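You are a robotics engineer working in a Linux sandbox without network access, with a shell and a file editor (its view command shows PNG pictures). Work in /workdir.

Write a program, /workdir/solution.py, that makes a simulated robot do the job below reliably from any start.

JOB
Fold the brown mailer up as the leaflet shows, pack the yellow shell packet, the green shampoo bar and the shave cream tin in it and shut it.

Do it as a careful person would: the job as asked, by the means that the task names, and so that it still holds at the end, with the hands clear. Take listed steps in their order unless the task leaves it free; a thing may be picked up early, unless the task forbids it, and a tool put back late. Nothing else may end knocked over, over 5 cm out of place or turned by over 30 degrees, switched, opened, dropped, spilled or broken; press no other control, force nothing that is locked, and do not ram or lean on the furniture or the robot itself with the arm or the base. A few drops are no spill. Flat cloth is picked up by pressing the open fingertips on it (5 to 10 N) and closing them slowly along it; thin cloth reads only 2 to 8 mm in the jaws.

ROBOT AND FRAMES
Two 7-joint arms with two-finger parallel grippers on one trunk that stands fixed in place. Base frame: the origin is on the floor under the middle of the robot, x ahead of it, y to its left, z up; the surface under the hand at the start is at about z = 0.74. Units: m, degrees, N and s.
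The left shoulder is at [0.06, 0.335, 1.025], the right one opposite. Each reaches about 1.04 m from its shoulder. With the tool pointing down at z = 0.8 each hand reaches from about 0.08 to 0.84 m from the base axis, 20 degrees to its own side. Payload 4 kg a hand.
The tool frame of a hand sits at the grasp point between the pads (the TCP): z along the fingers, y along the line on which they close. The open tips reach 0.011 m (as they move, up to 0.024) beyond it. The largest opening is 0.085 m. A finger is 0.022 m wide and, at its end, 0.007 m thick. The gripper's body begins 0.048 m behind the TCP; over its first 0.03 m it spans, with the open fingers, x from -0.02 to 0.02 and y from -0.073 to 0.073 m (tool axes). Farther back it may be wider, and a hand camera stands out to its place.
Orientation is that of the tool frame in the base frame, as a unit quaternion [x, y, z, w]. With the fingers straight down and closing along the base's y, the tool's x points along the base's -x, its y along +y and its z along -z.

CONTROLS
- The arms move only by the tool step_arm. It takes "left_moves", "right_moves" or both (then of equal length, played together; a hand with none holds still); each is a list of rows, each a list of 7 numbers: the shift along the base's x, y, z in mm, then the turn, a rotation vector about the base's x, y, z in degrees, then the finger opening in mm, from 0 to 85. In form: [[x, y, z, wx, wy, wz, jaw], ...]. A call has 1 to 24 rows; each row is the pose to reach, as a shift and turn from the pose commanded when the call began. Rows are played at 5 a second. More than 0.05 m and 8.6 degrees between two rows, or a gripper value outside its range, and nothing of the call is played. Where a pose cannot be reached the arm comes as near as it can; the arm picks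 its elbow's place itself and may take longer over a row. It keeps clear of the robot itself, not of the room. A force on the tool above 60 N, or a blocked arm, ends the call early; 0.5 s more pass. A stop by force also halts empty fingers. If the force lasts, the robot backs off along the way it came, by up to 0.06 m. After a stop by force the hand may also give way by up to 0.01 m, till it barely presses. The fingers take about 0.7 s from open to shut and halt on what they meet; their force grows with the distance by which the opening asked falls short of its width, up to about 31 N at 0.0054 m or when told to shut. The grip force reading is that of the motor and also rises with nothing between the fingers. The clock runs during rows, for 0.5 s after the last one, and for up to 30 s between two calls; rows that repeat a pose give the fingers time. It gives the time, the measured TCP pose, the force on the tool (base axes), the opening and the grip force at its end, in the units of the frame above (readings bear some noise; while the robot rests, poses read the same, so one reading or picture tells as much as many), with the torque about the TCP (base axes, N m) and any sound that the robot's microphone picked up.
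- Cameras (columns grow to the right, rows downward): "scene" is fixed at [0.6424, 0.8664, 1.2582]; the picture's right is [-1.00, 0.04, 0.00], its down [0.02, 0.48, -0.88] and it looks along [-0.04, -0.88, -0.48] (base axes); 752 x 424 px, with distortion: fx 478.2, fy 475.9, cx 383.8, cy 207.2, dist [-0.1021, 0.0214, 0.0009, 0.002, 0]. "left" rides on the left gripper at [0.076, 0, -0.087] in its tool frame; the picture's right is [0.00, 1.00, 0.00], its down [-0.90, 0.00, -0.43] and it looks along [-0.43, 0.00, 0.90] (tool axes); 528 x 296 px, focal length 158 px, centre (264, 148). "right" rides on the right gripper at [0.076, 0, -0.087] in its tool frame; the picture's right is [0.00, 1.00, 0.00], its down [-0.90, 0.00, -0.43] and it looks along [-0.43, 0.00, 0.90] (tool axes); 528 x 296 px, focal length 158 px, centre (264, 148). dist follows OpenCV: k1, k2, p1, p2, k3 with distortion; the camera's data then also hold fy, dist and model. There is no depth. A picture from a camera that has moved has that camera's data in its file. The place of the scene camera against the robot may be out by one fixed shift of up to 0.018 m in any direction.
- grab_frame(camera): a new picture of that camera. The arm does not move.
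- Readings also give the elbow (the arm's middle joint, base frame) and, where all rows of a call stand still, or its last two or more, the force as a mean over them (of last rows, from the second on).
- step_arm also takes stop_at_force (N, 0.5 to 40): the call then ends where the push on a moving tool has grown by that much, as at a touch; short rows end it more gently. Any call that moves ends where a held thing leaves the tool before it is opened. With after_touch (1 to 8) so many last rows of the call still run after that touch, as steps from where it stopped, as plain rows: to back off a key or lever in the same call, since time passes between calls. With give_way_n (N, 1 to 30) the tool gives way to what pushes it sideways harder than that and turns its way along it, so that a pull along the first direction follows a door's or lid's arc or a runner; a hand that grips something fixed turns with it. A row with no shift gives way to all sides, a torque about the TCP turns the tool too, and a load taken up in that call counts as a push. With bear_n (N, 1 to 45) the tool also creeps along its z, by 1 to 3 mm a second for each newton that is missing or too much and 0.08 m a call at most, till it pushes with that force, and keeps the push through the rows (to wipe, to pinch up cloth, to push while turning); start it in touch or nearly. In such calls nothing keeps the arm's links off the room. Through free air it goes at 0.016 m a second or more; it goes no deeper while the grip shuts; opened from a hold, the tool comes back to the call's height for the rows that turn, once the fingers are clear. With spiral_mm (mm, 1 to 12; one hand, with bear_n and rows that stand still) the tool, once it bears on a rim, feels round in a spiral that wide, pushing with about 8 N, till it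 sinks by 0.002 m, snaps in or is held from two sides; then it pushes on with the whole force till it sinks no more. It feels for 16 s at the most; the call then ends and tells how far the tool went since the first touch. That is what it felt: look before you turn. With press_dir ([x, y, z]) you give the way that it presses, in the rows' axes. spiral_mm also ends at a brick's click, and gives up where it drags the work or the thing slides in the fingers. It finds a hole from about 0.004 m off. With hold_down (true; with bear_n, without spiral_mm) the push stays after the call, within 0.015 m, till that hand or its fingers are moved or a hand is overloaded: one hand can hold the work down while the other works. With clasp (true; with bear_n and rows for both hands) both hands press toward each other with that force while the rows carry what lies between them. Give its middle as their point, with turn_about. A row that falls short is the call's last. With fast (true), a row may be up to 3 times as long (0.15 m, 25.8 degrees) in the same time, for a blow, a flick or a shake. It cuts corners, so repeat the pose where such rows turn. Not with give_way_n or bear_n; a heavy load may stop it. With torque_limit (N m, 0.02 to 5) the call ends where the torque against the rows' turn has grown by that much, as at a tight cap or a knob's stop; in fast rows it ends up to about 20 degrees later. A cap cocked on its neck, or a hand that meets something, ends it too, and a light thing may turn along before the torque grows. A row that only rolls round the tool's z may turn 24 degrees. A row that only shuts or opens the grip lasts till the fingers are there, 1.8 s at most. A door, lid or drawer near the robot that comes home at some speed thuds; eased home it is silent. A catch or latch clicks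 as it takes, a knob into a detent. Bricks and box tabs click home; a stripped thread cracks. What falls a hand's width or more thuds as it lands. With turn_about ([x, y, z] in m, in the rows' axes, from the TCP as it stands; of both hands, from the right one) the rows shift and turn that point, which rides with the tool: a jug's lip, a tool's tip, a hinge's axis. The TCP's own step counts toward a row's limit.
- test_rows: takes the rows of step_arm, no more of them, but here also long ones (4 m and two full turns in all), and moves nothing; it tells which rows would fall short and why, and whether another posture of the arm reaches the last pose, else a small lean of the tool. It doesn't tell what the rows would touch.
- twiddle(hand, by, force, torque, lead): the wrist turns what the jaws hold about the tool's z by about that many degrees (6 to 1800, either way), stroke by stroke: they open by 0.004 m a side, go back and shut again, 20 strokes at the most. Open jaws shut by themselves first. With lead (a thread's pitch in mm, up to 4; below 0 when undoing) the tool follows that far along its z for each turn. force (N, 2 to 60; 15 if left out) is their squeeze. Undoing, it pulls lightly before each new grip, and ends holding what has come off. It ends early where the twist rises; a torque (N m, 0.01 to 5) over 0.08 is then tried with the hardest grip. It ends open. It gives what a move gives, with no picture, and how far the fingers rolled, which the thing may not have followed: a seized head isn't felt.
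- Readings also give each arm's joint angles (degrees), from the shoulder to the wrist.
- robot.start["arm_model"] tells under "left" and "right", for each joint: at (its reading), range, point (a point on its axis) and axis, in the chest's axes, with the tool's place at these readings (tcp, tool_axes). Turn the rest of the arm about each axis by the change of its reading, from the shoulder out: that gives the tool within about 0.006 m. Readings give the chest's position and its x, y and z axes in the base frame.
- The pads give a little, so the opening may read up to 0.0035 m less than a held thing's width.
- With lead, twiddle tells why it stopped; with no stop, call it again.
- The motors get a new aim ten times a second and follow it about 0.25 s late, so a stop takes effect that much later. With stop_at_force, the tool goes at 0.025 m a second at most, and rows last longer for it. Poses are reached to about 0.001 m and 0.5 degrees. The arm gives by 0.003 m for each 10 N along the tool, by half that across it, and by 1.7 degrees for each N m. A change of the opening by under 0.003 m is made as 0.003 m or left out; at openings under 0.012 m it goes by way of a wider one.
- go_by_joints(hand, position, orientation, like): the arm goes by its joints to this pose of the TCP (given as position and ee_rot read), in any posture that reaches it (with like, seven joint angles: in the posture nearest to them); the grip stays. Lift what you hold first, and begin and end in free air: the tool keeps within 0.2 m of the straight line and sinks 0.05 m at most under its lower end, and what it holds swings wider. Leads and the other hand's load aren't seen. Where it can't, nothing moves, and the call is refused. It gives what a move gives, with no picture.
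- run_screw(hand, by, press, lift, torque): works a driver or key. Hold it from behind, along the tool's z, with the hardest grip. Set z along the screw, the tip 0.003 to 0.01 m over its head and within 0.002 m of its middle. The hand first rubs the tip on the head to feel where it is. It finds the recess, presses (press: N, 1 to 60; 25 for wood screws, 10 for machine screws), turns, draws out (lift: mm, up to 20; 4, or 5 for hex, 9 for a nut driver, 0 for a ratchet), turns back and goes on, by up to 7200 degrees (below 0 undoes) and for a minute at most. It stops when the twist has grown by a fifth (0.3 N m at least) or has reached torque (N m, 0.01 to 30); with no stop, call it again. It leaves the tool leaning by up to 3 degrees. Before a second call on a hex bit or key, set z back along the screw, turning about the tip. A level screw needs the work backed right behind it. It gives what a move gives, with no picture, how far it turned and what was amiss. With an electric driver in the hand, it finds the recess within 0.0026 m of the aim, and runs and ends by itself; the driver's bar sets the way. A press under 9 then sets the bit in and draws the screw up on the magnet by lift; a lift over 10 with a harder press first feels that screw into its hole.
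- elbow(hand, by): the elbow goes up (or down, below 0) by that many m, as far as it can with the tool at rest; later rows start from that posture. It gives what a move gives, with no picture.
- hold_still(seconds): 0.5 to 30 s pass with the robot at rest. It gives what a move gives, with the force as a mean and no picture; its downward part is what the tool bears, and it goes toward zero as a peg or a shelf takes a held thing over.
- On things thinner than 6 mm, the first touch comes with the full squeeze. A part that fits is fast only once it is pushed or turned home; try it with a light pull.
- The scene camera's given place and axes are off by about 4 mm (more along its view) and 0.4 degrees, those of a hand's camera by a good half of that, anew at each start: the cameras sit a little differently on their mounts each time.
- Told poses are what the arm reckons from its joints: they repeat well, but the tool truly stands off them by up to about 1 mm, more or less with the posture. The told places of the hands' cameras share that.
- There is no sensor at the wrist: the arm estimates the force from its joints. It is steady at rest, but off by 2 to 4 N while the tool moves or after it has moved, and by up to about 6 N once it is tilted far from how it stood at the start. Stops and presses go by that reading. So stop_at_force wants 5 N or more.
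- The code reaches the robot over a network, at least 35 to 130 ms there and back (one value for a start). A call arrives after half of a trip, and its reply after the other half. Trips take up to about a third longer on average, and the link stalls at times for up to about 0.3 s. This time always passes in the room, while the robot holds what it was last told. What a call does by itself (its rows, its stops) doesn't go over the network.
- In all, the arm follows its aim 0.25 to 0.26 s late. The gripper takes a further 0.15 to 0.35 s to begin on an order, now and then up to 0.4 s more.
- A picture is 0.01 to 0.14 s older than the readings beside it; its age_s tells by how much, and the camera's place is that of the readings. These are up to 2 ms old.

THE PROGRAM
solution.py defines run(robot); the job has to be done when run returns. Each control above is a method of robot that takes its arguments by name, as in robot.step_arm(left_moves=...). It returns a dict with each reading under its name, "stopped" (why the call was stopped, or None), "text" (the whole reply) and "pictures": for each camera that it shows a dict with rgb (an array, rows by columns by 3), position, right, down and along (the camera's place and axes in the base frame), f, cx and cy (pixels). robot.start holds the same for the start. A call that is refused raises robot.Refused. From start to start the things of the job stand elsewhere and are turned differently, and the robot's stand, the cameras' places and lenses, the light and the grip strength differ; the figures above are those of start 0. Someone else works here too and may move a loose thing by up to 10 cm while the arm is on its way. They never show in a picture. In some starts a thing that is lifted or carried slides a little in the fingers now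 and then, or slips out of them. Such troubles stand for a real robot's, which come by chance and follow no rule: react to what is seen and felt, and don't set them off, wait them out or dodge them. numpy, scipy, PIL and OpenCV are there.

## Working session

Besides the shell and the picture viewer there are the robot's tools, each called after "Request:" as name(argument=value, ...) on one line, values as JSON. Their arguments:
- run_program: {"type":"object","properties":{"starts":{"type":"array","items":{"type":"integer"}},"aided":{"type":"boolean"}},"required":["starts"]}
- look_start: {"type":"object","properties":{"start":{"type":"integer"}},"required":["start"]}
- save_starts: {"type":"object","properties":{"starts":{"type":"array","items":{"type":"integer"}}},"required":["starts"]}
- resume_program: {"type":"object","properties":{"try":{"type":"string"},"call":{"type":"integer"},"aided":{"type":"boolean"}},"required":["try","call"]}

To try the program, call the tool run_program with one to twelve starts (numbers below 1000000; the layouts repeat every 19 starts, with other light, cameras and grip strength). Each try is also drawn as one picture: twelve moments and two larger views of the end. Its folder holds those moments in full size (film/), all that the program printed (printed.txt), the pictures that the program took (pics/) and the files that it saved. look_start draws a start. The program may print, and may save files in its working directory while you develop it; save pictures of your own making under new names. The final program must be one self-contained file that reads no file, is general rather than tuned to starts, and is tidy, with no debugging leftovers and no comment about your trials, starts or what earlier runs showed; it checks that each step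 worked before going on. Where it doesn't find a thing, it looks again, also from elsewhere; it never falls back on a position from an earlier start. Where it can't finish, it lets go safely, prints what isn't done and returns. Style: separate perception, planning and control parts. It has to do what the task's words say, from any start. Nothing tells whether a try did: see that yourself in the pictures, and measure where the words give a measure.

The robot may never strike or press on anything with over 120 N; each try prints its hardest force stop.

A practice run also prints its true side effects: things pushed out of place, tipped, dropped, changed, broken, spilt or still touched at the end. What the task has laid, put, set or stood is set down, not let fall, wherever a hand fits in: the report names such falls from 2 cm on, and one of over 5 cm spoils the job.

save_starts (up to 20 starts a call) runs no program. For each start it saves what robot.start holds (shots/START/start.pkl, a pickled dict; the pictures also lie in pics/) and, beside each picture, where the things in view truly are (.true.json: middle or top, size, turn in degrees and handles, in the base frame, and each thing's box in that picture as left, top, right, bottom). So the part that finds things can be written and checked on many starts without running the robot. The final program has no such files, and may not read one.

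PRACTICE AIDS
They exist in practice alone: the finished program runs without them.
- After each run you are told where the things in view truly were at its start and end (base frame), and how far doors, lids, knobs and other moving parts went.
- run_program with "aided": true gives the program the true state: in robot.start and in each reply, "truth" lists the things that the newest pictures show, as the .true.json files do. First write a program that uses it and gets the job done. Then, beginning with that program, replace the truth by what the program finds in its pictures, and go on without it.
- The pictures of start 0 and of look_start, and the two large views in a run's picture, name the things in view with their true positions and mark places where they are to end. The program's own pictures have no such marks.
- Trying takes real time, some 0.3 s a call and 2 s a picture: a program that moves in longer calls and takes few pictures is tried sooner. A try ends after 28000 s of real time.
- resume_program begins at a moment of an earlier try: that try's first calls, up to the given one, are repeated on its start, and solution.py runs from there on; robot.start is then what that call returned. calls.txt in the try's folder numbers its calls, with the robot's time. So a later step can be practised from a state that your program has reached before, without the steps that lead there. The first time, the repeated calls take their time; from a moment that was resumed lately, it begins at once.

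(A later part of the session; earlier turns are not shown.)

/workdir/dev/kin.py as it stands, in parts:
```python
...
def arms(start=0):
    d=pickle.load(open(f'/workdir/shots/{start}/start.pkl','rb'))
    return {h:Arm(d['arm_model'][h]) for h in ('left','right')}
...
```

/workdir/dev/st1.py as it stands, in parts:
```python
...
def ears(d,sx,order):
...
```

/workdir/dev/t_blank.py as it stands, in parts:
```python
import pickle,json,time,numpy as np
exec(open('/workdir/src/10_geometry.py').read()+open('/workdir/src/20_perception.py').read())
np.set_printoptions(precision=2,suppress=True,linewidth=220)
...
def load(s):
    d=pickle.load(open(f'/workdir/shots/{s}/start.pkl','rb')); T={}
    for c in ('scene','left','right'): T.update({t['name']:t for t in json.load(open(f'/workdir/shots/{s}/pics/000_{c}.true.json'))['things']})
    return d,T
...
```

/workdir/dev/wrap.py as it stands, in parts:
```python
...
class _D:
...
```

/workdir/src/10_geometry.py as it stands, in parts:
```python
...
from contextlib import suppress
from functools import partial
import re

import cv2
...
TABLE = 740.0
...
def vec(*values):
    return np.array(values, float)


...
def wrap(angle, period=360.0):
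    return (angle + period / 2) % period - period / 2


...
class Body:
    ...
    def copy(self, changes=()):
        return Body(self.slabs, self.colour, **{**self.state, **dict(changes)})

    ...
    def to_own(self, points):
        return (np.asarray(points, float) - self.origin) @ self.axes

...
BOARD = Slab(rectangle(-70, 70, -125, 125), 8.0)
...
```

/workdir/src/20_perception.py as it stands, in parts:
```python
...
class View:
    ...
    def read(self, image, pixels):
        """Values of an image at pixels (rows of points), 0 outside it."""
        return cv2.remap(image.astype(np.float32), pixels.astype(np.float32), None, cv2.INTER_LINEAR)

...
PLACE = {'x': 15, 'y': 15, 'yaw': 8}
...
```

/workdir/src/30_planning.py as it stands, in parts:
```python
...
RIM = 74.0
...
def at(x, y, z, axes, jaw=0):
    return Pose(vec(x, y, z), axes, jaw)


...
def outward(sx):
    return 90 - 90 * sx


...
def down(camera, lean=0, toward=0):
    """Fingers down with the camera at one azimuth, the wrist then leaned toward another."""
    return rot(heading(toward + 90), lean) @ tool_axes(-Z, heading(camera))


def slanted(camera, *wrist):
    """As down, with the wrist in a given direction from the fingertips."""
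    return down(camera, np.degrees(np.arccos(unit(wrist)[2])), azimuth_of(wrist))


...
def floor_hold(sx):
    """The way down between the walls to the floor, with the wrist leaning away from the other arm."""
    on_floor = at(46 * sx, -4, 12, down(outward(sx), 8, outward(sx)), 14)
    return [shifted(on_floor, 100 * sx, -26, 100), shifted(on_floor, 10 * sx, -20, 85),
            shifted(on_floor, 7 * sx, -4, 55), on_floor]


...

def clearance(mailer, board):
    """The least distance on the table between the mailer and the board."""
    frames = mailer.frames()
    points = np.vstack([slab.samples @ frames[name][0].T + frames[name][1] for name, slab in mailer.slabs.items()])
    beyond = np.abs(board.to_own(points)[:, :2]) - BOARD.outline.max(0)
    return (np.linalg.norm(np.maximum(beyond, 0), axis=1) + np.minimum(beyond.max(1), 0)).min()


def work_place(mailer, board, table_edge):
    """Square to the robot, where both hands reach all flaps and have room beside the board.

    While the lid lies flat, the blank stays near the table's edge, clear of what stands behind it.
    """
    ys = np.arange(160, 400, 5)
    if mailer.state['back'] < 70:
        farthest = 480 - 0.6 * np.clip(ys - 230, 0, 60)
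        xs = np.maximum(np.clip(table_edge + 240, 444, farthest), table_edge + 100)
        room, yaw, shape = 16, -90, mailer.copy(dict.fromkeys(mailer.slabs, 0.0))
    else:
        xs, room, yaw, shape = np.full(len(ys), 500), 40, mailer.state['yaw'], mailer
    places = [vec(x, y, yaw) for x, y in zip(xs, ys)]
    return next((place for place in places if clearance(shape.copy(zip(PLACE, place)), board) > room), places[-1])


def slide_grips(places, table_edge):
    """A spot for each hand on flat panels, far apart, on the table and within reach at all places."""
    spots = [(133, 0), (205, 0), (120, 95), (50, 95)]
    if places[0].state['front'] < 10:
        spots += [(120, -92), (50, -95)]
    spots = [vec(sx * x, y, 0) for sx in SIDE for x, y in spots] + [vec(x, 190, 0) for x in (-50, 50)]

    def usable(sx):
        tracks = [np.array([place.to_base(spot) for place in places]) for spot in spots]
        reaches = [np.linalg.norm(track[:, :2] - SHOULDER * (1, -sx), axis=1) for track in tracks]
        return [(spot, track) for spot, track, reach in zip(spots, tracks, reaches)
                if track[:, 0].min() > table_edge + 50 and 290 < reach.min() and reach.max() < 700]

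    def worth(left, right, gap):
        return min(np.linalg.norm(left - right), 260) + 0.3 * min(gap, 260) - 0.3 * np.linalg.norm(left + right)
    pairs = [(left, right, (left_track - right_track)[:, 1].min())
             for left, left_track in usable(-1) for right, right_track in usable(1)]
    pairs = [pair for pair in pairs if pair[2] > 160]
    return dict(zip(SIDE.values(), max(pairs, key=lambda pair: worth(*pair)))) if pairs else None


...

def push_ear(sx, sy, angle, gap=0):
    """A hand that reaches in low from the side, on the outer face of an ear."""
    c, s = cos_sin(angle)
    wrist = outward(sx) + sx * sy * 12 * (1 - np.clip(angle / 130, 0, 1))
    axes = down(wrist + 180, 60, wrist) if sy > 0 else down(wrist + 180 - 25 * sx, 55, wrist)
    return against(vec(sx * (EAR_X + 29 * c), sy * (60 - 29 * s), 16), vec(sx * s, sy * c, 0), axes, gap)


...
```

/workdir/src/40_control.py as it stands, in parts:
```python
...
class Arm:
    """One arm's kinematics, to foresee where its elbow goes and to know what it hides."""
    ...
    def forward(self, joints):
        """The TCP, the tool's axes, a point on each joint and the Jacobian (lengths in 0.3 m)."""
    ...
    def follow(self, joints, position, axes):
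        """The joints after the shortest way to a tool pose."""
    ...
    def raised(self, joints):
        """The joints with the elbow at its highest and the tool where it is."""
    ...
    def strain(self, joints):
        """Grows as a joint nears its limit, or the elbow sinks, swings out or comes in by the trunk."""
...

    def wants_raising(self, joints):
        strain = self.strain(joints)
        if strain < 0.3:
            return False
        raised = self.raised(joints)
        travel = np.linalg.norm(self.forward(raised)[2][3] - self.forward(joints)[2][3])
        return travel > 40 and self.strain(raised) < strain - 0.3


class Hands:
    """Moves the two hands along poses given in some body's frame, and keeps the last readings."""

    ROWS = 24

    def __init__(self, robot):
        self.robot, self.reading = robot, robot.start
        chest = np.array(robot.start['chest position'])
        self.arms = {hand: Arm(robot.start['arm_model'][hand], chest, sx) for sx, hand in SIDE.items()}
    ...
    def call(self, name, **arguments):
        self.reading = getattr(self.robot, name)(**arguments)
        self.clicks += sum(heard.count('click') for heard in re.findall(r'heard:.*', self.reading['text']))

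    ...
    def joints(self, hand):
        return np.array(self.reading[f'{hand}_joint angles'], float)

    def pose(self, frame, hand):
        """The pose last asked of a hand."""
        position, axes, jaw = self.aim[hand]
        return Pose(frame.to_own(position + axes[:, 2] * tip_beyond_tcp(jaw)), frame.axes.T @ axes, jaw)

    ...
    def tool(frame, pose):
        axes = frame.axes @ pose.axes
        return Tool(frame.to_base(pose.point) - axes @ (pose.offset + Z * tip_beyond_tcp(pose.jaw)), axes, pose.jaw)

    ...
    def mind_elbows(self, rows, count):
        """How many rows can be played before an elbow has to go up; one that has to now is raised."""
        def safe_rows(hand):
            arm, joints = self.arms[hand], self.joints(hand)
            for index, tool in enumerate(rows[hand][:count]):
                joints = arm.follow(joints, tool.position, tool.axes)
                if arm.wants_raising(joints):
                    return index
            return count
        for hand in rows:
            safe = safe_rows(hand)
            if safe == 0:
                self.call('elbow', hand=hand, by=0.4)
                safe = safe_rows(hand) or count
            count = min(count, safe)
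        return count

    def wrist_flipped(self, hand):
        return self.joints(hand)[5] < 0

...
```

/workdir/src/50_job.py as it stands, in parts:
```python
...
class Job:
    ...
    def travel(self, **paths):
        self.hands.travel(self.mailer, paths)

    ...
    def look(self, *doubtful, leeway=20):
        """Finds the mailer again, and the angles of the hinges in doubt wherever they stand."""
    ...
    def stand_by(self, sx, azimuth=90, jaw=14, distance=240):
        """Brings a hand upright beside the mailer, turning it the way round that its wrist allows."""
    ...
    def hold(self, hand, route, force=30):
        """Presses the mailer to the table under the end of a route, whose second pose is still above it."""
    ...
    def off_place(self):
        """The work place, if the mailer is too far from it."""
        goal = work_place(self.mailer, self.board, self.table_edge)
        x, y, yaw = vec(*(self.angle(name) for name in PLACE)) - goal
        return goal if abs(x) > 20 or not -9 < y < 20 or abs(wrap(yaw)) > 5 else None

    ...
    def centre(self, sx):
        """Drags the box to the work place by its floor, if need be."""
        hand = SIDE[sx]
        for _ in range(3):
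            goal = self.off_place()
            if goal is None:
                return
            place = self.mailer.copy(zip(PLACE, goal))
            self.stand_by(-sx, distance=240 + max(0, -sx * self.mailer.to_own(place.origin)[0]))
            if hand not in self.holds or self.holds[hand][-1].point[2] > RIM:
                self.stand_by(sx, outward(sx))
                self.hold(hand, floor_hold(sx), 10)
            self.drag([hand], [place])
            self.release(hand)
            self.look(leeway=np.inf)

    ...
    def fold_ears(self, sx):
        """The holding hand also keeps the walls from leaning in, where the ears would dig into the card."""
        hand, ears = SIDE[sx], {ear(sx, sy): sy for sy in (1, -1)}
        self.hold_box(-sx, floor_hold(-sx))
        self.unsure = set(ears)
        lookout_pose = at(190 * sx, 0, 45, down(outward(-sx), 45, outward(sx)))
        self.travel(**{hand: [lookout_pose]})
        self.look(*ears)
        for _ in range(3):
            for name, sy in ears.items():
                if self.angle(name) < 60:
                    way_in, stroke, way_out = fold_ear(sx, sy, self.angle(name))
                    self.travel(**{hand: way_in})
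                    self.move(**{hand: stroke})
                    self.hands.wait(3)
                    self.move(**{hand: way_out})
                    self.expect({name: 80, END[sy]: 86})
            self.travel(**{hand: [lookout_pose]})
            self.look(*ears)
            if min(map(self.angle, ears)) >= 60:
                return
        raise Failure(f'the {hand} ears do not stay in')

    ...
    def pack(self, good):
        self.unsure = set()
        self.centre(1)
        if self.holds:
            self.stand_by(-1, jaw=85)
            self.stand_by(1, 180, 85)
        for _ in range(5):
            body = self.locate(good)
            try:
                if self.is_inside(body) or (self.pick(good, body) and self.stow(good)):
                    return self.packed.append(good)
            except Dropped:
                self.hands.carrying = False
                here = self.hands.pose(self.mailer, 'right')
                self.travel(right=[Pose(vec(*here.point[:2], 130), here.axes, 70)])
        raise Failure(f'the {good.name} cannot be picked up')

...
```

```bash
cd /workdir && cat dev/build.py dev/wrap.py dev/mock2.py dev/reach.py dev/mockall.sh dev/looks.py; nproc
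```

```text
"""build.py final | build.py [stop=N] [resume=RUN:STEP] [extra=file]"""
import sys,glob,base64,zlib,pickle
A=dict(a.split('=') if '=' in a else (a,1) for a in sys.argv[1:])
s=''.join(open(f).read() for f in sorted(glob.glob('/workdir/src/*.py')))
if 'final' not in A:
    s+=open('/workdir/dev/wrap.py').read()
    if 'stop' in A: s+=f"_D.STOP={A['stop']}\n"
    if 'resume' in A:
        r,st=A['resume'].split(':'); d=glob.glob(f'/workdir/runs/{r}*')[0]; b=open(f'{d}/state{int(st):02d}.pkl','rb').read()
        s+=f"_D.RESUME={base64.b64encode(zlib.compress(b))!r}\n"; print('resume',d.split('/')[-1],'call',pickle.loads(b)['call'])
    if 'extra' in A: s+=open(A['extra']).read()
open('/workdir/solution.py','w').write(s)


# ---------------- DEV WRAPPER (practice only) ----------------
import pickle as _pk, base64 as _b64, traceback as _tb, time as _time, zlib as _zl
np.set_printoptions(precision=1, suppress=True, linewidth=250)
_SH={'back wall':'back','front wall':'front','left outer wall':'left wall','right outer wall':'right wall','left wall top':'left strip','right wall top':'right strip','left lid wing':'left wing','right lid wing':'right wing','tuck flap':'tuck'}
_AB={'front':'F','back':'B','lid':'LID','tuck':'T'}
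for _s in ('left','right'):
    for _k,_v in (('wall','O'),('strip','T'),('inner wall','I'),('wing','W'),('front ear','FE'),('back ear','BE')): _AB[f'{_s} {_k}']=_s[0].upper()+_v
_CEN={'front':((0,-94.5),None),'back':((0,94.5),None),'lid':((0,187.3),'back'),'left wall':((-133.8,0),None),'right wall':((133.8,0),None),'left strip':((-172.7,0),'left wall'),'right strip':((172.7,0),'right wall')}
class _D:
    step=0; n=0; ang={}; things={}; job=None; looks=0; fresh={}; shown={}; MOCK=False; K=0; RESUME=None; STOP=99
def _truth(r):
    t=r.get('truth')
    if not t: return
    if isinstance(t,dict): t=t['things']
    _D.things.update({x['name']:x for x in t}); _D.last={x['name']:x for x in t}
    for x in t:
        if 'now' in x: k=x['name'][13:]; _D.ang[_SH.get(k,k)]=x['now']
def _tpose():
    m=_D.things.get('brown mailer')
    if not m: return None
    A=[[0,0]]; B=[m['centre'][:2]]
    for k,x in _D.last.items():
        c=_SH.get(k[13:],k[13:])
        if c in _CEN and all(abs(_D.ang.get(p,0))<1.5 for p in (c,_CEN[c][1])): A.append(_CEN[c][0]); B.append(x['centre'][:2])
    A=np.array(A,float); B=np.array(B)*1000
    if len(A)<3: return vec(B[0,0],B[0,1],m['yaw'])
    a=(A-A.mean(0))@[1,1j]; b=(B-B.mean(0))@[1,1j]; y=np.angle((b*a.conj()).sum()); o=B.mean(0)@[1,1j]-(A.mean(0)@[1,1j])*np.exp(1j*y)
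    return vec(o.real,o.imag,np.degrees(y))
def _p(*a):
    t=re.sub(' +',' ',' '.join(map(str,a))).replace('[ ','[').replace(' ]',']')
    if _D.MOCK: print(t)
    else:
        with open('log.txt','a') as f: f.write(t+'\n')
def _err(b):
    t=_tpose()
    if t is None or b is None: return ''
    return np.r_[b.to_own(vec(t[0],t[1],740))[:2],wrap(t[2]-b.state['yaw'])]
class _Robot:
    def __init__(s,r): s.r=r; s.start=r.start; s.Refused=r.Refused; _truth(r.start)
    def __getattr__(s,name):
        def f(**k):
            r=getattr(s.r,name)(**k); _D.n+=1; _truth(r)
            if name=='elbow': _p(f'#{_D.n} elbow',k['hand'])
            odd=[l for l in r.get('text','').split('\n') if l and not l.startswith(('time_s','left_','right_','chest','left joints','right joints')) and 'changed by as much' not in l and 'hardest press' not in l]
            if odd and 'would meet' in odd[0]: _p('   joints',r['left_joint angles'],r['right_joint angles'])
            if odd and name not in('grab_frame','elbow'): _p(f'#{_D.n} !',' | '.join(odd)[:(60 if 'left the tool' in odd[0] else 220)])
            return r
        return f
_move=Hands.move
def _lmove(s,frame,paths,*a,**k):
    try: return _move(s,frame,paths,*a,**k)
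    finally:
        if not _D.MOCK or _D.MOCK>1:
            fr=_D.job.mailer or frame
            ch=' '.join(f'{_AB[n]}{v:.0f}' for n,v in _D.ang.items() if abs(v-_D.shown.get(n,0))>=1.5); _D.shown.update({n:v for n,v in _D.ang.items() if abs(v-_D.shown.get(n,0))>=1.5})
            _p(f'#{_D.n} {s.reading["time_s"]:.0f}s',*[f'{h[0]}:{s.tip(fr,h).round().astype(int)} F{(fr.axes.T@s.force(h)).round().astype(int)} w{s.width(h):.0f}' +(f' q{s.joints(h)[5]:.0f}' if abs(s.joints(h)[5])<15 else '') for h in paths],_err(_D.job.mailer),ch)
Hands.move=_lmove
_vinit=View.__init__
def _lview(s,picture,camera,blockers=()):
    _vinit(s,picture,camera,blockers); s.raw=(picture,list(blockers))
View.__init__=_lview
def _dump(kind,views,**k):
    _D.looks+=1
    if _D.MOCK: return
    V=[({**v.raw[0],'rgb':cv2.imencode('.png',v.raw[0]['rgb'])[1]},v.raw[1],v.camera.gain,dict(v.camera.state)) for v in views]
    _pk.dump(dict(kind=kind,views=V,truth=_tpose(),ang=dict(_D.ang),things=dict(_D.things),call=_D.n,**k),open(f'look{_D.looks:03d}_{kind}.pkl','wb'))
_track=track_mailer
def track_mailer(mailer,views,expected,*a,**k):
    t0=_time.time(); f=_track(mailer,views,expected,*a,**k); _dump('track',views,state=dict(mailer.state),expected=tuple(expected),result=dict(f.body.state))
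    _p(f' L{_D.looks} ag{f.agreement:.2f} n{f.count} sp{vec(*(f.spread[k] for k in PLACE))} err',_err(f.body),*[f'{_AB[n]}{f.body.state[n]:.0f}/{_D.ang.get(n,"?")}' for n in _AB if n in expected or abs(f.body.state[n]-_D.ang.get(n,f.body.state[n]))>8])
    return f
_fg=find_good
def find_good(good,views,*a,**k):
    b=_fg(good,views,*a,**k); _dump('good',views,good=good.name,args=(a,k)); t=_D.things.get(good.name)
    _p(f' L{_D.looks}',good.colour,b and b.origin,b and t and np.r_[np.array(t['centre'])*1000-b.origin-Z*good.height/2,wrap(t['yaw']-b.state['yaw'],180)],t and t['tilt'])
    return b
_fb=find_blank
def find_blank(views):
    b=_fb(views); _dump('blank',views); _p(f' L{_D.looks} blank',b and vec(*(b.state[k] for k in PLACE)),'err',_err(b)); return b
def _save(job,i):
    h=job.hands
    S=dict(step=i,call=_D.n,cams={k:(c.gain,c.state) for k,c in job.cameras.items()},aim={k:tuple(v) for k,v in h.aim.items()},ang=_D.ang,
           model=_D.model,bodies={k:getattr(job,k) and getattr(job,k).state for k in ('mailer','board')},edge=job.table_edge,packed=[g.name for g in job.packed],holds={h:[tuple(p) for p in r] for h,r in job.holds.items()})
    if not _D.MOCK: _pk.dump(S,open(f'state{i:02d}.pkl','wb'))
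_run=run
def run(robot):
    robot=_Robot(robot); S=_D.RESUME and _pk.loads(_zl.decompress(_b64.b64decode(_D.RESUME)))
    if S:
        robot.start=dict(robot.start,arm_model=S['model']); _D.n=S['call']; _D.ang.update({**S['ang'],**_D.ang})
        robot.start['pictures']={h:robot.r.grab_frame(camera=h)['pictures'][h] for h in ('left','right')}; _D.n+=2
    _D.model=robot.start['arm_model']; steps=Job.steps
    seen=set()
    def logged(job):
        _D.job=job
        if S:
            for k,(g,st) in S['cams'].items(): job.cameras[k].gain=g; job.cameras[k].state.update(st)
            job.hands.aim={k:Tool(*v) for k,v in S['aim'].items()}; job.table_edge=S['edge']; job.packed=[g for g in GOODS if g.name in S['packed']]
            job.holds={h:[Pose(*p) for p in r] for h,r in S['holds'].items()}
            job.mailer=Body(mailer_panels(),'card',**S['bodies']['mailer']); job.board=Body({'board':BOARD},'board',**S['bodies']['board'])
        def one(i,name,f):
            def g():
                _p(f'== {i} {name} (call {_D.n}, {_time.time()-T0:.0f}s real)')
                _D.step=i
                if i not in seen: _save(job,i); seen.add(i)
                try: f()
                except (Failure,robot.Refused) as e: _p('FAIL',e); raise
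                except Exception: _p(_tb.format_exc()); raise Failure('of a bug')
            return name,g
        return [one(i,n,f) for i,(n,f) in enumerate(steps(job)) if (S['step'] if S else 0)<=i<_D.STOP]
    Job.steps=logged; T0=_time.time()
    try: _run(robot)
    finally: Job.steps=steps
    _p('END',f'{_time.time()-T0:.0f}s real',_tpose(),*[f'{_AB[n]}{v:.0f}' for n,v in _D.ang.items()])
"""kinematic dry run of the built program: mock2.py START... [-v]"""
import re,sys,importlib.util,json,numpy as np,io,contextlib
sys.path.insert(0,'/workdir/dev')
import mock as M, shape as S, t_blank as TB
RAD={'up':46,'fore':46,'wrist':44,'grip':42,'cam':35}
def segs(A,q):
    tcp,R,P,_=A.fk(q); z=R[:,2]; x=R[:,0]
    return {'up':(P[1],P[3]),'fore':(P[3],P[5]),'wrist':(P[5],tcp-z*140),'grip':(tcp-z*140,tcp-z*60),'cam':(tcp-z*150+x*50,tcp-z*95+x*75)}
def sd(a,b):
    t=np.linspace(0,1,15)[:,None]; p=a[0]+t*(a[1]-a[0]); q=b[0]+t*(b[1]-b[0]); return np.linalg.norm(p[:,None]-q[None],axis=2).min()
WR=[]
LW=lambda A:np.linalg.norm(A.t-A.P[5])
def one(start,verbose):
    sp=importlib.util.spec_from_file_location('sol','/workdir/solution.py'); m=importlib.util.module_from_spec(sp); sp.loader.exec_module(m)
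    m._D.MOCK=2 if verbose else 1; r=M.Mock(start); d,T=TB.load(start); tp=TB.truthpose(T); r.things=[]; r.start['truth']=[]
    b=T.get('brown goods board') or T['green shampoo bar']
    def body(t,slabs,z): return m.Body(slabs,'x',x=t['centre'][0]*1000,y=t['centre'][1]*1000,yaw=t['yaw'],z=z)
    board=body(b,{'board':m.BOARD},740); goods={g.name:body(T.get(g.name,b),{'good':m.Slab(g.outline,g.height)},748) for g in m.GOODS}
    obst=[(S.Poly(k[:6],v.corners()[0]),np.eye(3),np.zeros(3)) for k,v in {'board':board,**goods}.items()]
    V=[TB.View(d['pictures'][c],TB.Camera(d['pictures'][c])) for c in ('left','right')]; edge=TB.find_table_edge(V)
    st={'blank':m.Body(m.mailer_panels(),'card',x=tp[0],y=tp[1],yaw=tp[2])}
    m.find_blank=lambda v:st.pop('blank',None); m.find_board=lambda v:board; m.find_table_edge=lambda v:edge
    m.find_good=lambda g,*a,**k:goods[g.name]; m.refine=lambda b,*a,**k:m.Fit(b,1,99,{}); m.track_mailer=lambda b,v,e,*a,**k:m.Fit(b.copy({k:np.float64(x) for k,x in b.state.items()}),1,99,dict.fromkeys(b.state,0))
    m.Job.view=lambda *a:None
    m.Hands.wait=lambda s,t:None
    ff=m.Job.fold_front
    def ff2(j): m._D.flat=j.mailer.origin[:2].round(); ff(j)
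    m.Job.fold_front=ff2
    td=m.Hands.touch_down
    def touch(s,frame,hand,depth): td(s,frame,hand,min(depth,8)); return True
    m.Hands.touch_down=touch
    mv=m.Hands.move
    def mv2(s,f,p,*a,**k):
        if k.get('stop_at_force')==15: k.pop('stop_at_force')
        return mv(s,f,p,*a,**k)
    m.Hands.move=mv2
    step=r.step_arm; worst={}; lastq={h:np.zeros(7) for h in r.A}
    def step_arm(**k):
        trail={h:[(r.cmd[h][0]+x[:3],m.turned(x[3:6])@r.cmd[h][1],x[6]) for x in np.array(k[h+'_moves'])] for h in r.A if h+'_moves' in k}
        q0={h:r.q[h].copy() for h in r.A}; o=step(**k); o['text']+='\nheard: click' if any(x[-1][6]==0 for n,x in k.items() if 'moves' in n) else ''
        for h in r.A:
            if '-q' in sys.argv and h+'_moves' in k and abs(r.q[h]-lastq[h]).max()>45:
                lastq[h]=r.q[h].copy(); p=m._D.job.hands.pose(m._D.job.mailer or m.BASE,h); print(' q',r.n,h[0],','.join(f'{x:.0f}' for x in r.q[h]))
            P=r.A[h].fk(r.q[h])[2]
            if h=='right': worst['elbow_y']=min(worst.get('elbow_y',0),round(P[3][1]))
            if h=='right' and P[3][1]<-400: print('   MOCK ey',r.n,round(P[3][1]))
        if trail and m._D.job.mailer:
            for h,rows in trail.items():
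                for p_,R_,_ in rows: WR.append((m._D.step,h,r.n,*m._D.job.mailer.to_own(p_-R_[:,2]*LW(r.A[h]))))
        if trail:
            n=len(next(iter(trail.values()))); best=(999,)
            for i in sorted({*range(0,n,3),n-1}):
                for h in trail: q0[h]=r.A[h].ik(q0[h],*trail[h][i][:2])[0]
                L,R=(segs(r.A[h],q0[h]) for h in ('left','right'))
                best=min(best,*((round(sd(L[a],R[b])-RAD[a]-RAD[b]),a,b,i) for a in L for b in R))
            if best[0]<17: print('   MOCK arms',r.n,*best)
        if not m._D.job.packed and m._D.job.mailer and abs(m._D.job.mailer.state['left wall'])<1:
            for dd,a,b_ in S.near(r.bodies('right'),obst,6): print('   MOCK goods',r.n,dd,a,b_); break
        if '-c' in sys.argv and m._D.job.mailer:
            b=m._D.job.mailer; B=[(P,b.axes@R,b.origin+b.axes@p) for P,R,p in S.box_bodies({m._AB[n]:b.state[n] for n in m._AB})]; hit={}
            for h,rows in trail.items():
                for i,x in enumerate(rows):
                    for dd,a,b_ in S.near(S.hand_bodies(*x),B,3):
                        if dd<hit.get(h[0]+a+'/'+b_,(9,))[0]: hit[h[0]+a+'/'+b_]=(dd,i)
            if hit: print('   HIT',r.n,*[f'{k}={v[0]}@{v[1]}' for k,v in sorted(hit.items(),key=lambda x:x[1])[:4]])
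        return o
    r.step_arm=step_arm
    f=io.StringIO()
    with contextlib.redirect_stdout(f): m.run(r)
    out=[l for l in f.getvalue().split('\n') if l and 'heard' not in l and (verbose or not (l.startswith(('#','END','The m')) or 'MOCK elbow' in l))]
    if not verbose: out=[l.split('(')[0][:5] if l.startswith('==') else re.sub(r' q=.*' if '-j' not in sys.argv else '@@','',re.sub(' +',' ',l.replace('   MOCK',''))) for l,n in zip(out,out[1:]+['==']) if not(l.startswith('==') and n.startswith('=='))]
    print(f'START {start}',getattr(m._D,'flat',''),f't={r.t:.0f} calls={r.n}',worst,'elbows',f.getvalue().count('MOCK elbow'),('\n' if verbose else ' |').join(out))
for a in sys.argv[1:]:
    if a[0]!='-': one(int(a),'-v' in sys.argv)
import pickle; pickle.dump(WR,open('/workdir/tmp/wr.pkl','wb'))
import pickle,sys,numpy as np
sys.path.insert(0,'/workdir/dev'); import kin
A=kin.arms(12); W=pickle.load(open('/workdir/tmp/wr.pkl','rb'))
def dist(h,P,x,y,yaw):
    c,s=np.cos(np.radians(yaw)),np.sin(np.radians(yaw)); B=P@np.array([[c,s,0],[-s,c,0],[0,0,1]])+[x,y,740]; return np.linalg.norm(B-A[h].P[1],axis=1)
LO,HI=250,722
for st in sorted({w[0] for w in W}):
    if st in(0,1,9,10,11): continue
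    P={h:np.array([w[3:] for w in W if w[0]==st and w[1]==h]).reshape(-1,3) for h in A}; N={h:[w[2] for w in W if w[0]==st and w[1]==h] for h in A}; o=[]
    for y in (160,230,300):
        xs=np.arange(380,640,4); D=[{h:dist(h,P[h],x,y,-90) for h in A if len(P[h])} for x in xs]
        lo=[min(d.min() for d in q.values())>LO for q in D]; hi=[max(d.max() for d in q.values())<HI for q in D]
        i=np.argmax(lo) if any(lo) else -1; j=len(hi)-1-np.argmax(hi[::-1]) if any(hi) else 0
        hl=min(D[i],key=lambda h:D[i][h].min()); hh=max(D[j],key=lambda h:D[j][h].max())
        o.append(f'y{y}: {xs[i]}({hl[0]}{N[hl][D[i][hl].argmin()]})..{xs[j]}({hh[0]}{N[hh][D[j][hh].argmax()]})')
    print(st,*o)
cd /workdir; export OMP_NUM_THREADS=1 OPENBLAS_NUM_THREADS=1
(python3 dev/mock2.py 0 2 4 6 8 10 12 14 16 18 $1 > tmp/m1.txt 2>&1 & python3 dev/mock2.py 1 3 5 7 9 11 13 15 17 $1 > tmp/m2.txt 2>&1; wait); cat tmp/m1.txt tmp/m2.txt | sed "s/{'elbow_y': /ey/; s/} elbows / e/; s/calls=[0-9]* //" | cut -c1-420
import pickle,glob,sys,numpy as np
exec(''.join(open(f).read() for f in sorted(glob.glob('/workdir/src/*.py'))))
np.set_printoptions(precision=1,suppress=True,linewidth=220)
def loadlook(run,n):
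    f=run if n is None else glob.glob(f'/workdir/runs/{run}/look{n:03d}_*.pkl')[0]
    d=pickle.load(open(f,'rb')); V=[]
    for pic,bl,gain,st in d['views']:
        pic=dict(pic,rgb=cv2.imdecode(pic['rgb'],1)); c=Camera.__new__(Camera); c.gain=gain; c.state=st
        v=View(pic,c,bl); v.rgb=pic['rgb']; V.append(v)
    return d,V
def draw(v,b,k=1.5,maps=False):
    im=cv2.resize(v.rgb if not maps else (np.dstack([v.shade[b.colour].clip(0,1)]*2+[~v.known])*255).astype(np.uint8),None,fx=k,fy=k,interpolation=cv2.INTER_CUBIC)
    if not maps: im[cv2.resize(v.known.astype(np.uint8),None,fx=k,fy=k)==0]//=np.array([1,1,1],np.uint8)
    o=Outline(b,v,2); P=v.project(o.placed(b)); e=o.misfit(b)
    for p,f,ee in zip(P,o.found,e): cv2.circle(im,tuple(np.round((p+.5)*k-.5).astype(int)),1,(0,255,0) if f and abs(ee)<1.3 else (255,0,0),-1)
    return im
def save(rows): cv2.imwrite('/workdir/tmp/a.png',np.vstack([np.hstack(r) for r in rows])[...,::-1])
if __name__=='__main__':
    rows=[]
    for a in sys.argv[1:]:
        if a[0]=='-': continue
        run,n=a.split(':'); d,V=loadlook(run,int(n)); b=Body(mailer_panels(),'card',**d['result'])
        rows.append([draw(v,b,1.3) for v in V])
        if '-m' in sys.argv: rows.append([draw(v,b,1.3,True) for v in V])
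    save(rows)
2
```

```bash
cd /workdir && python3 dev/build.py && python3 dev/mock2.py 12 | cut -c1-400 && python3 - <<'E'
import pickle,sys,numpy as np
sys.path.insert(0,'/workdir/dev'); import kin
A=kin.arms(12); W=pickle.load(open('/workdir/tmp/wr.pkl','rb'))
P=np.array([w[2:] for w in W if w[0]==15 and w[1]=='right'])
for n in np.unique(P[:,0]):
    Q=P[P[:,0]==n][:,1:]; o=[]
    for h,m in (('right',1),('left',-1)):
        for x,y in ((470,160),(470,220)):
            B=np.c_[x+Q[:,1],y-m*Q[:,0],740+Q[:,2]]; d=np.linalg.norm(B-A[h].P[1],axis=1); o.append(f'{h[0]}{y} {d.min():.0f}..{d.max():.0f}')
    print(int(n),Q[-1].round(),*o)
E
```

```text
START 12 [480. 160.] t=542 calls=275 {'elbow_y': -382} elbows 11 
264 [167.  82. 555.] r160 464..652 r220 473..684 l160 531..561 l220 556..570
265 [ 67.  82. 540.] r160 669..707 r220 703..745 l160 562..571 l220 556..563
266 [ 67.  44. 500.] r160 661..697 r220 702..735 l160 514..558 l220 504..550
267 [ 68. -15. 486.] r160 617..656 r220 660..697 l160 456..507 l220 445..498
268 [  68. -153.  421.] r160 517..604 r220 568..648 l160 309..439 l220 294..428
269 [  68. -229.  360.] r160 470..509 r220 525..561 l160 223..296 l220 201..280
270 [  68. -193.  377.] r160 470..489 r220 525..542 l160 223..259 l220 201..240
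271 [  68. -105.  395.] r160 500..538 r220 552..586 l160 279..341 l220 262..327
272 [  68. -105.  395.] r160 538..538 r220 586..586 l160 341..341 l220 327..327
273 [  68. -105.  435.] r160 539..547 r220 588..595 l160 344..356 l220 330..343
274 [120. -80. 471.] r160 534..544 r220 578..590 l160 362..382 l220 351..378
```

```bash
cd /workdir && python3 - <<'E'
import re
p='src/30_planning.py'; s=open(p).read()
a=s.index('def clearance('); b=s.index('def slide_grips(')
s=s[:a]+'''def clearance(mailer, board):
    """The least distance between the board and those parts of the mailer that are near the table."""
    frames = mailer.frames()
    points = np.vstack([slab.samples @ frames[name][0].T + frames[name][1] for name, slab in mailer.slabs.items()])
    beyond = np.abs(board.to_own(points[points[:, 2] < TABLE + 60])[:, :2]) - BOARD.outline.max(0)
    return (np.linalg.norm(np.maximum(beyond, 0), axis=1) + np.minimum(beyond.max(1), 0)).min()


def work_place(mailer, board, table_edge):
    """Square to the robot, where both hands reach the flaps still to be folded and have room beside the board.

    While the lid lies flat, the blank stays near the table's edge, clear of what stands behind it.
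    """
    ys = np.arange(160, 400, 5)
    xs, room, yaw, shape = np.interp(ys, (160, 230, 300), (486, 462, 438)), 40, mailer.state['yaw'], mailer
    if mailer.state['back'] < 70:
        xs = np.minimum(xs, max(table_edge + 240, 444))
        room, yaw, shape = 16, -90, mailer.copy(dict.fromkeys(mailer.slabs, 0.0))
    elif min(mailer.state['left wall'], mailer.state['right wall']) > 70:
        xs = np.full(len(ys), 450)
    places = [vec(max(x, table_edge + 100), y, yaw) for x, y in zip(xs, ys)]
    return next((place for place in places if clearance(shape.copy(zip(PLACE, place)), board) > room), places[-1])


'''+s[b:]
open(p,'w').write(s)
p='src/50_job.py'; s=open(p).read()
s=s.replace("return goal if abs(x) > 20 or not -9 < y < 20 or abs(wrap(yaw)) > 5 else None","return goal if abs(x) > 13 or not -9 < y < 16 or abs(wrap(yaw)) > 4 else None")
s=s.replace('''        """Drags the box to the work place by its floor, if need be."""''','''        """Drags the box to the work place, if need be: by its floor, or by its rim once goods are in it."""''')
s=s.replace('''            if hand not in self.holds or self.holds[hand][-1].point[2] > RIM:
                self.stand_by(sx, outward(sx))
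                self.hold(hand, floor_hold(sx), 10)''','''            if hand not in self.holds:
                self.stand_by(sx, outward(sx))
                self.hold(hand, (rim_hold if self.packed else floor_hold)(sx), 10)''')
open(p,'w').write(s)
E
python3 dev/build.py && bash dev/mockall.sh
```

```text
START 0 [491. 156.] t=539 ey-381 e10 
START 2 [486. 160.] t=544 ey-385 e11 
START 4 [486. 160.] t=588 ey-411 e10 == 5  | ey 92 -411 | ey 94 -401
START 6 [486. 160.] t=552 ey-383 e11 
START 8 [481. 175.] t=576 ey-447 e9 == 5  | ey 92 -411 | ey 94 -447
START 10 [447. 275.] t=573 ey-385 e7 
START 12 [486. 160.] t=540 ey-383 e11 
START 14 [486. 160.] t=551 ey-382 e11 
START 16 [486. 160.] t=547 ey-384 e10 
START 18 [481. 175.] t=590 ey-448 e9 == 5  | ey 92 -412 | ey 94 -448 | goods 96 4.8 backbox yellow
START 1 [486. 160.] t=540 ey-384 e11 
START 3 [444. 160.] t=564 ey-397 e11 
START 5 [486. 160.] t=601 ey-422 e12 == 9  | 212 right reach row 16 31mm 7deg | 214 right reach row 7 136mm 28deg | 216 right reach row 14 73mm 29deg | 217 right reach row 3 69mm 29deg | 218 right reach row 2 69mm 28deg | 219 right reach row 1 67mm 28deg | 220 right reach row 4 67mm 28deg | 221 right reach row 3 73mm 29deg | 222 right reach row 4 5mm 2deg |== 10 | 229 right reach row 14 61mm 23deg | 230 right reach r
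START 7 [474. 195.] t=589 ey-434 e8 == 5  | ey 97 -421 | ey 99 -434
START 9 [471. 205.] t=577 ey-429 e8 == 5  | ey 92 -403 | ey 94 -429
START 11 [476. 190.] t=588 ey-435 e11 == 5  | ey 91 -423 | ey 93 -435 |== 9  | 204 right reach row 17 22mm 4deg | 206 right reach row 6 99mm 19deg | 208 right reach row 8 197mm 39deg |== 10 | ey 221 -414 |== 11 | ey 234 -404
START 13 [477. 185.] t=578 ey-435 e9 == 5  | ey 92 -429 | ey 94 -435
START 15 [471. 205.] t=587 ey-429 e8 == 5  | ey 91 -403 | ey 93 -429
START 17 [457. 245.] t=586 ey-393 e8 
```

```bash
cd /workdir && python3 dev/mock2.py 8 -v -q | sed -n '/^== 4/,/^== 6/p' | cut -c1-150 | tail -52; python3 dev/mock2.py 5 -v -q | sed -n '/^== 9/,/^== 10/p' | cut -c1-170 | head -32
```

```text
 q 66 l -7,23,7,109,-4,49,105
#66 145s l:[-240 -30 130] F[0 0 0] w14 
 q 67 l 9,24,30,109,-15,50,28
#67 148s l:[-240 -30 130] F[0 0 0] w14 
#68 149s l:[-240 -30 130] F[0 0 0] w14 
 q 69 l 25,30,54,110,-29,55,-48
#69 152s l:[-240 -30 130] F[0 0 0] w14 
#70 154s l:[-56 -24 97] F[0 0 0] w14 
#71 156s l:[-46 -4 12] F[0 0 0] w14 
#72 156s l:[-46 -4 4] F[0 0 0] w14 
#73 157s l:[-46 -4 4] F[0 0 0] w14 
#74 158s l:[-46 -4 4] F[0 0 0] w14 
#75 160s r:[220 -30 122] F[0 0 0] w85 
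#76 162s r:[240 -30 130] F[0 0 0] w14 
 q 77 r 19,33,-24,94,16,56,-48
#77 165s r:[240 -30 130] F[0 0 0] w14 
== 5 fold the right ears in (call 77, 6s real)
#78 166s r:[240 -30 130] F[0 0 0] w14 
#79 167s r:[240 -30 130] F[0 0 0] w14 
#80 169s l:[-46 -4 4] F[0 0 0] w14 
#81 170s l:[-76 -14 4] F[0 0 0] w14 
#82 173s l:[-146 -30 112] F[0 0 0] w14 
#83 174s r:[240 -30 130] F[0 0 0] w14 
#84 175s r:[240 -30 130] F[0 0 0] w14 
#85 177s l:[-240 -30 130] F[0 0 0] w14 
#86 178s l:[-240 -30 130] F[0 0 0] w14 
#87 180s l:[-56 -24 97] F[0 0 0] w14 
#88 181s l:[-46 -4 12] F[0 0 0] w14 
#89 182s l:[-46 -4 4] F[0 0 0] w14 
#90 183s l:[-46 -4 4] F[0 0 0] w14 
#91 184s l:[-46 -4 4] F[0 0 0] w14 
 q 92 r -13,51,-51,115,42,9,10
   MOCK ey 92 -411
   MOCK elbow 93 right
#93 elbow right
 q 94 r -18,61,-50,110,-10,12,91
   MOCK ey 94 -447
#94 190s r:[190 0 45] F[0 0 0] w0 q12 
   MOCK elbow 95 right
#95 elbow right
 q 96 r 13,71,-3,68,-68,64,134
#96 194s r:[95 110 16] F[0 0 0] w0 
#97 197s r:[77 33 16] F[0 0 0] w0 
#98 199s r:[178 34 31] F[0 0 0] w0 
 q 99 r 2,56,-12,124,-106,48,168
   MOCK elbow 100 right
#100 elbow right
#101 204s r:[95 -110 16] F[0 0 0] w0 
#102 207s r:[76 -34 16] F[0 0 0] w0 
#103 208s r:[180 -34 31] F[0 0 0] w0 
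#104 210s r:[190 0 45] F[0 0 0] w0 
== 6 fold the left ears in (call 104, 8s real)
== 9 pack the yellow shell packet (call 206, 14s real)
#207 401s l:[-240 -30 130] F[0 0 0] w14 
#208 402s l:[-240 -30 130] F[0 0 0] w14 
#209 404s r:[46 -4 4] F[0 0 0] w14 
#210 405s r:[46 -34 4] F[0 0 0] w14 
#211 408s r:[146 -30 112] F[0 0 0] w14 
   MOCK 212 right reach row 16 31mm 7deg q=[  52.   82.  117.   94.  -86.  115. -173.]
 q 212 r 52,82,117,94,-86,115,-173
   MOCK elbow 213 right
#213 elbow right
   MOCK 214 right reach row 7 136mm 28deg q=[  39.   79.  116.  113.  -85.  115. -173.]
#214 416s r:[405 163 170] F[0 0 0] w85 
   MOCK elbow 215 right
#215 elbow right
   MOCK 216 right reach row 14 73mm 29deg q=[  -1.   53.  -19.   63. -173.  -66. -173.]
 q 216 r -1,53,-19,63,-173,-66,-173
#216 421s r:[295 173 108] F[0 0 0] w85 
   MOCK 217 right reach row 3 69mm 29deg q=[  -3.   57.  -20.   69. -173.  -56. -173.]
#217 422s r:[295 173 48] F[0 0 0] w85 
   MOCK 218 right reach row 2 69mm 28deg q=[  -3.   57.  -20.   69. -173.  -55. -173.]
#218 423s r:[295 173 38] F[0 0 0] w66 
   MOCK 219 right reach row 1 67mm 28deg q=[  -4.   59.  -21.   71. -173.  -51. -173.]
#219 424s r:[295 173 11] F[0 0 0] w66 
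   MOCK 220 right reach row 4 67mm 28deg q=[  -4.   59.  -21.   70. -173.  -52. -173.]
#220 426s r:[295 173 11] F[0 0 0] w49 
   MOCK 221 right reach row 3 73mm 29deg q=[   0.   52.  -18.   62. -173.  -68. -173.]
#221 427s r:[295 173 108] F[0 0 0] w49 
   MOCK 222 right reach row 4 5mm 2deg q=[  17.   44.  -10.   75. -173.  -62. -173.]
 q 222 r 10,39,-44,96,-149,-57,-110
#222 431s r:[210 -30 115] F[0 0 0] w49 
#223 434s r:[0 0 85] F[0 0 0] w49 
#224 436s r:[0 4 12] F[0 0 0] w49 
```

```bash
cd /workdir && python3 - <<'E'
p='src/40_control.py'; s=open(p).read()
a=s.index('    def wants_raising('); b=s.index('class Hands:')
s=s[:a]+'''    def trail(self, joints, tools):
        """The joints at the start and after each tool pose."""
        return list(accumulate(tools, lambda last, tool: self.follow(last, tool.position, tool.axes), initial=joints))

    def when_to_raise(self, joints, tools):
        """After how many of the tool poses raising the elbow eases the way most; after all if it gains nothing."""
        def cost(trail):
            return sum(max(self.strain(joints) - 0.2, 0) ** 2 for joints in trail[1:])
        trail = self.trail(joints, tools)
        costs = {len(tools): 0.7 * cost(trail) - 0.1}
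        if costs[len(tools)] > 0:
            for index in range(0, len(tools), 2):
                costs[index] = cost(trail[:index + 1]) + cost(self.trail(self.raised(trail[index]), tools[index:]))
        return min(costs, key=costs.get)


'''+s[b:]
a=s.index('        def safe_rows(hand):'); b=s.index('    def wrist_flipped(')
s=s[:a]+'''        for hand in rows:
            safe = self.arms[hand].when_to_raise(self.joints(hand), rows[hand][:count])
            if safe == 0:
                self.call('elbow', hand=hand, by=0.4)
                safe = self.arms[hand].when_to_raise(self.joints(hand), rows[hand][:count]) or count
            count = safe
        return count

'''+s[b:]
open(p,'w').write(s)
p='src/10_geometry.py'; s=open(p).read()
s=s.replace("from functools import partial\n","from functools import partial\nfrom itertools import accumulate\n")
open(p,'w').write(s)
p='src/50_job.py'; s=open(p).read()
s=s.replace('''        if self.holds:
            self.stand_by(-1, jaw=85)
            self.stand_by(1, 180, 85)
''','''        self.stand_by(-1, jaw=85)
        self.stand_by(1, 180, 85)
''')
open(p,'w').write(s)
E
python3 dev/build.py && time bash dev/mockall.sh
```

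```text
START 0 [491. 156.] t=553 ey-386 e9 
START 2 [486. 160.] t=553 ey-428 e8 == 5  | ey 77 -428
START 4 [486. 160.] t=596 ey-438 e7 == 5  | ey 91 -438
START 6 [486. 160.] t=560 ey-430 e8 == 5  | ey 77 -430
START 8 [481. 175.] t=587 ey-471 e7 == 5  | ey 90 -471
START 10 [447. 275.] t=593 ey-459 e7 == 5  | ey 91 -459
START 12 [486. 160.] t=548 ey-429 e8 == 5  | ey 77 -429
START 14 [486. 160.] t=559 ey-429 e8 == 5  | ey 77 -429
START 16 [486. 160.] t=558 ey-427 e8 == 5  | ey 78 -427
START 18 [481. 175.] t=600 ey-474 e7 == 5  | ey 90 -474 | goods 93 4.8 backbox yellow
START 1 [486. 160.] t=548 ey-430 e8 == 5  | ey 77 -430
START 3 [444. 160.] t=571 ey-513 e7 == 5  | ey 91 -513
START 5 [486. 160.] t=611 ey-465 e8 == 5  | ey 97 -465
START 7 [474. 195.] t=605 ey-452 e8 == 5  | ey 96 -452 | ey 98 -403
START 9 [471. 205.] t=592 ey-406 e8 == 5  | ey 93 -406
START 11 [476. 190.] t=594 ey-455 e8 == 5  | ey 90 -455 | ey 92 -406
START 13 [477. 185.] t=589 ey-461 e7 == 5  | ey 90 -461
START 15 [471. 205.] t=603 ey-406 e8 == 5  | ey 92 -406
START 17 [457. 245.] t=603 ey-391 e9 
real	3m9.999s
user	6m4.205s
sys	0m0.661s
```

```bash
cd /workdir && cat > tmp/dbg.py <<'E'
_w=Arm.when_to_raise
def _ww(s,j,tools):
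    r=_w(s,j,tools)
    if _D.step==5 and s.side>0 and 85<_D.n<93:
        tr=s.trail(j,tools); print('WTR',_D.n,r,len(tools))
        for q in tr[::2]:
            ra=s.raised(q); print('   ',q.round(),s.forward(q)[2][3].round(),round(s.strain(q),2),'raised',ra.round(),s.forward(ra)[2][3].round(),round(s.strain(ra),2))
    return r
Arm.when_to_raise=_ww
E
python3 dev/build.py stop=6 extra=tmp/dbg.py && python3 dev/mock2.py 3 -v | sed -n '/^== 5/,$p' | grep -v "^#" | cut -c1-200 | head -40
```

```text
== 5 fold the right ears in (call 76, 7s real)
WTR 90 12 15
    [ 17.  33. -22.  95.  14.  56. -45.] [ 279. -269. 1379.] 0.0 raised [ 29.  31.  -4.  95.   2.  55. -35.] [ 252. -231. 1386.] 0.0
    [ 12.  31. -27. 102.  17.  43. -33.] [ 273. -289. 1386.] 0.0 raised [ 27.  29.  -6. 103.   0.  41. -18.] [ 243. -245. 1394.] 0.0
    [  5.  32. -32. 109.  19.  31. -20.] [ 281. -316. 1383.] 0.0 raised [ 23.  28.  -7. 109.  -9.  30.   5.] [ 246. -258. 1396.] 0.0
    [ -3.  36. -39. 113.  23.  20.  -7.] [ 303. -351. 1368.] 0.0 raised [ 13.  31. -15. 114. -20.  20.  33.] [ 269. -289. 1388.] 0.0
    [-13.  43. -46. 116.  29.  14.   7.] [ 334. -398. 1337.] 0.56 raised [ -3.  37. -30. 116. -24.  13.  57.] [ 311. -347. 1362.] 0.0
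    [-21.  53. -54. 115.  37.  12.  20.] [ 368. -455. 1284.] 1.7 raised [-13.  46. -39. 115. -29.  11.  82.] [ 350. -403. 1321.] 0.66
    [-27.  66. -62. 111.  44.  18.  35.] [ 394. -513. 1204.] 2.87 raised [ -9.  49. -29. 112. -58.  24. 128.] [ 368. -388. 1306.] 0.35
    [-30.  73. -67. 108.  46.  23.  44.] [ 402. -537. 1157.] 3.34 raised [ -6.  50. -22. 109. -63.  32. 140.] [ 378. -370. 1297.] 0.0
   MOCK ey 91 -513
WTR 91 0 3
    [-27.  66. -62. 111.  44.  18.  35.] [ 396. -511. 1201.] 2.83 raised [ -9.  49. -28. 112. -58.  24. 128.] [ 371. -385. 1303.] 0.29
    [-30.  73. -67. 108.  46.  23.  43.] [ 402. -537. 1157.] 3.35 raised [ -6.  50. -22. 109. -62.  32. 140.] [ 378. -371. 1297.] 0.01
   MOCK elbow 92 right
WTR 92 3 3
    [  9.  44.  -2. 113. -77.  41. 141.] [ 349. -290. 1328.] 0.0 raised [  9.  44.  -2. 113. -77.  41. 141.] [ 349. -288. 1328.] 0.0
    [  7.  47.  -3. 110. -74.  45. 147.] [ 368. -300. 1310.] 0.0 raised [  8.  47.  -1. 110. -75.  45. 148.] [ 367. -295. 1311.] 0.0
The mailer is folded, packed and shut.
END 9s real None
```

```bash
cd /workdir && python3 - <<'E'
p='src/50_job.py'; s=open(p).read()
s=s.replace('''        lookout_pose = at(190 * sx, 0, 45, down(outward(-sx), 45, outward(sx)))
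        self.travel(**{hand: [lookout_pose]})
        self.look(*ears)
''','''        self.travel(**{hand: ear_lookout(sx)})
        self.look(*ears)
''').replace("self.travel(**{hand: [lookout_pose]})","self.travel(**{hand: ear_lookout(sx)[-1:]})")
open(p,'w').write(s)
p='src/30_planning.py'; s=open(p).read()
s=s.replace('''def push_ear(''','''def ear_lookout(sx):
    """The way to a low view of the ears. The wrist leans away from the robot first, so that it stays bent."""
    return [at(225 * sx, -15, 100, slanted(90 + 60 * sx, 0.3 * sx, 0.3, 0.9)),
            at(200 * sx, 0, 70, slanted(outward(-sx), 0.6 * sx, 0.25, 0.75)),
            at(190 * sx, 0, 45, down(outward(-sx), 45, outward(sx)))]


def push_ear(''',1)
open(p,'w').write(s)
E
python3 dev/build.py && time bash dev/mockall.sh
```

```text
START 0 [491. 156.] t=555 ey-391 e9 
START 2 [486. 160.] t=556 ey-385 e9 
START 4 [486. 160.] t=600 ey-390 e8 
START 6 [486. 160.] t=564 ey-381 e9 
START 8 [481. 175.] t=591 ey-397 e8 
START 10 [447. 275.] t=595 ey-449 e7 == 5  | ey 91 -449
START 12 [486. 160.] t=552 ey-382 e9 
START 14 [486. 160.] t=563 ey-382 e9 
START 16 [486. 160.] t=561 ey-394 e9 
START 18 [481. 175.] t=604 ey-397 e8 == 5  | goods 95 4.8 backbox yellow
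START 1 [486. 160.] t=552 ey-380 e9 
START 3 [444. 160.] t=577 ey-402 e9 == 5  | ey 91 -402
START 5 [486. 160.] t=608 ey-382 e9 
START 7 [474. 195.] t=606 ey-388 e8 
START 9 [471. 205.] t=594 ey-381 e8 
START 11 [476. 190.] t=595 ey-388 e8 
START 13 [477. 185.] t=591 ey-390 e7 
START 15 [471. 205.] t=604 ey-382 e8 
START 17 [457. 245.] t=602 ey-377 e8 
real	3m6.359s
user	5m59.030s
sys	0m0.554s
```

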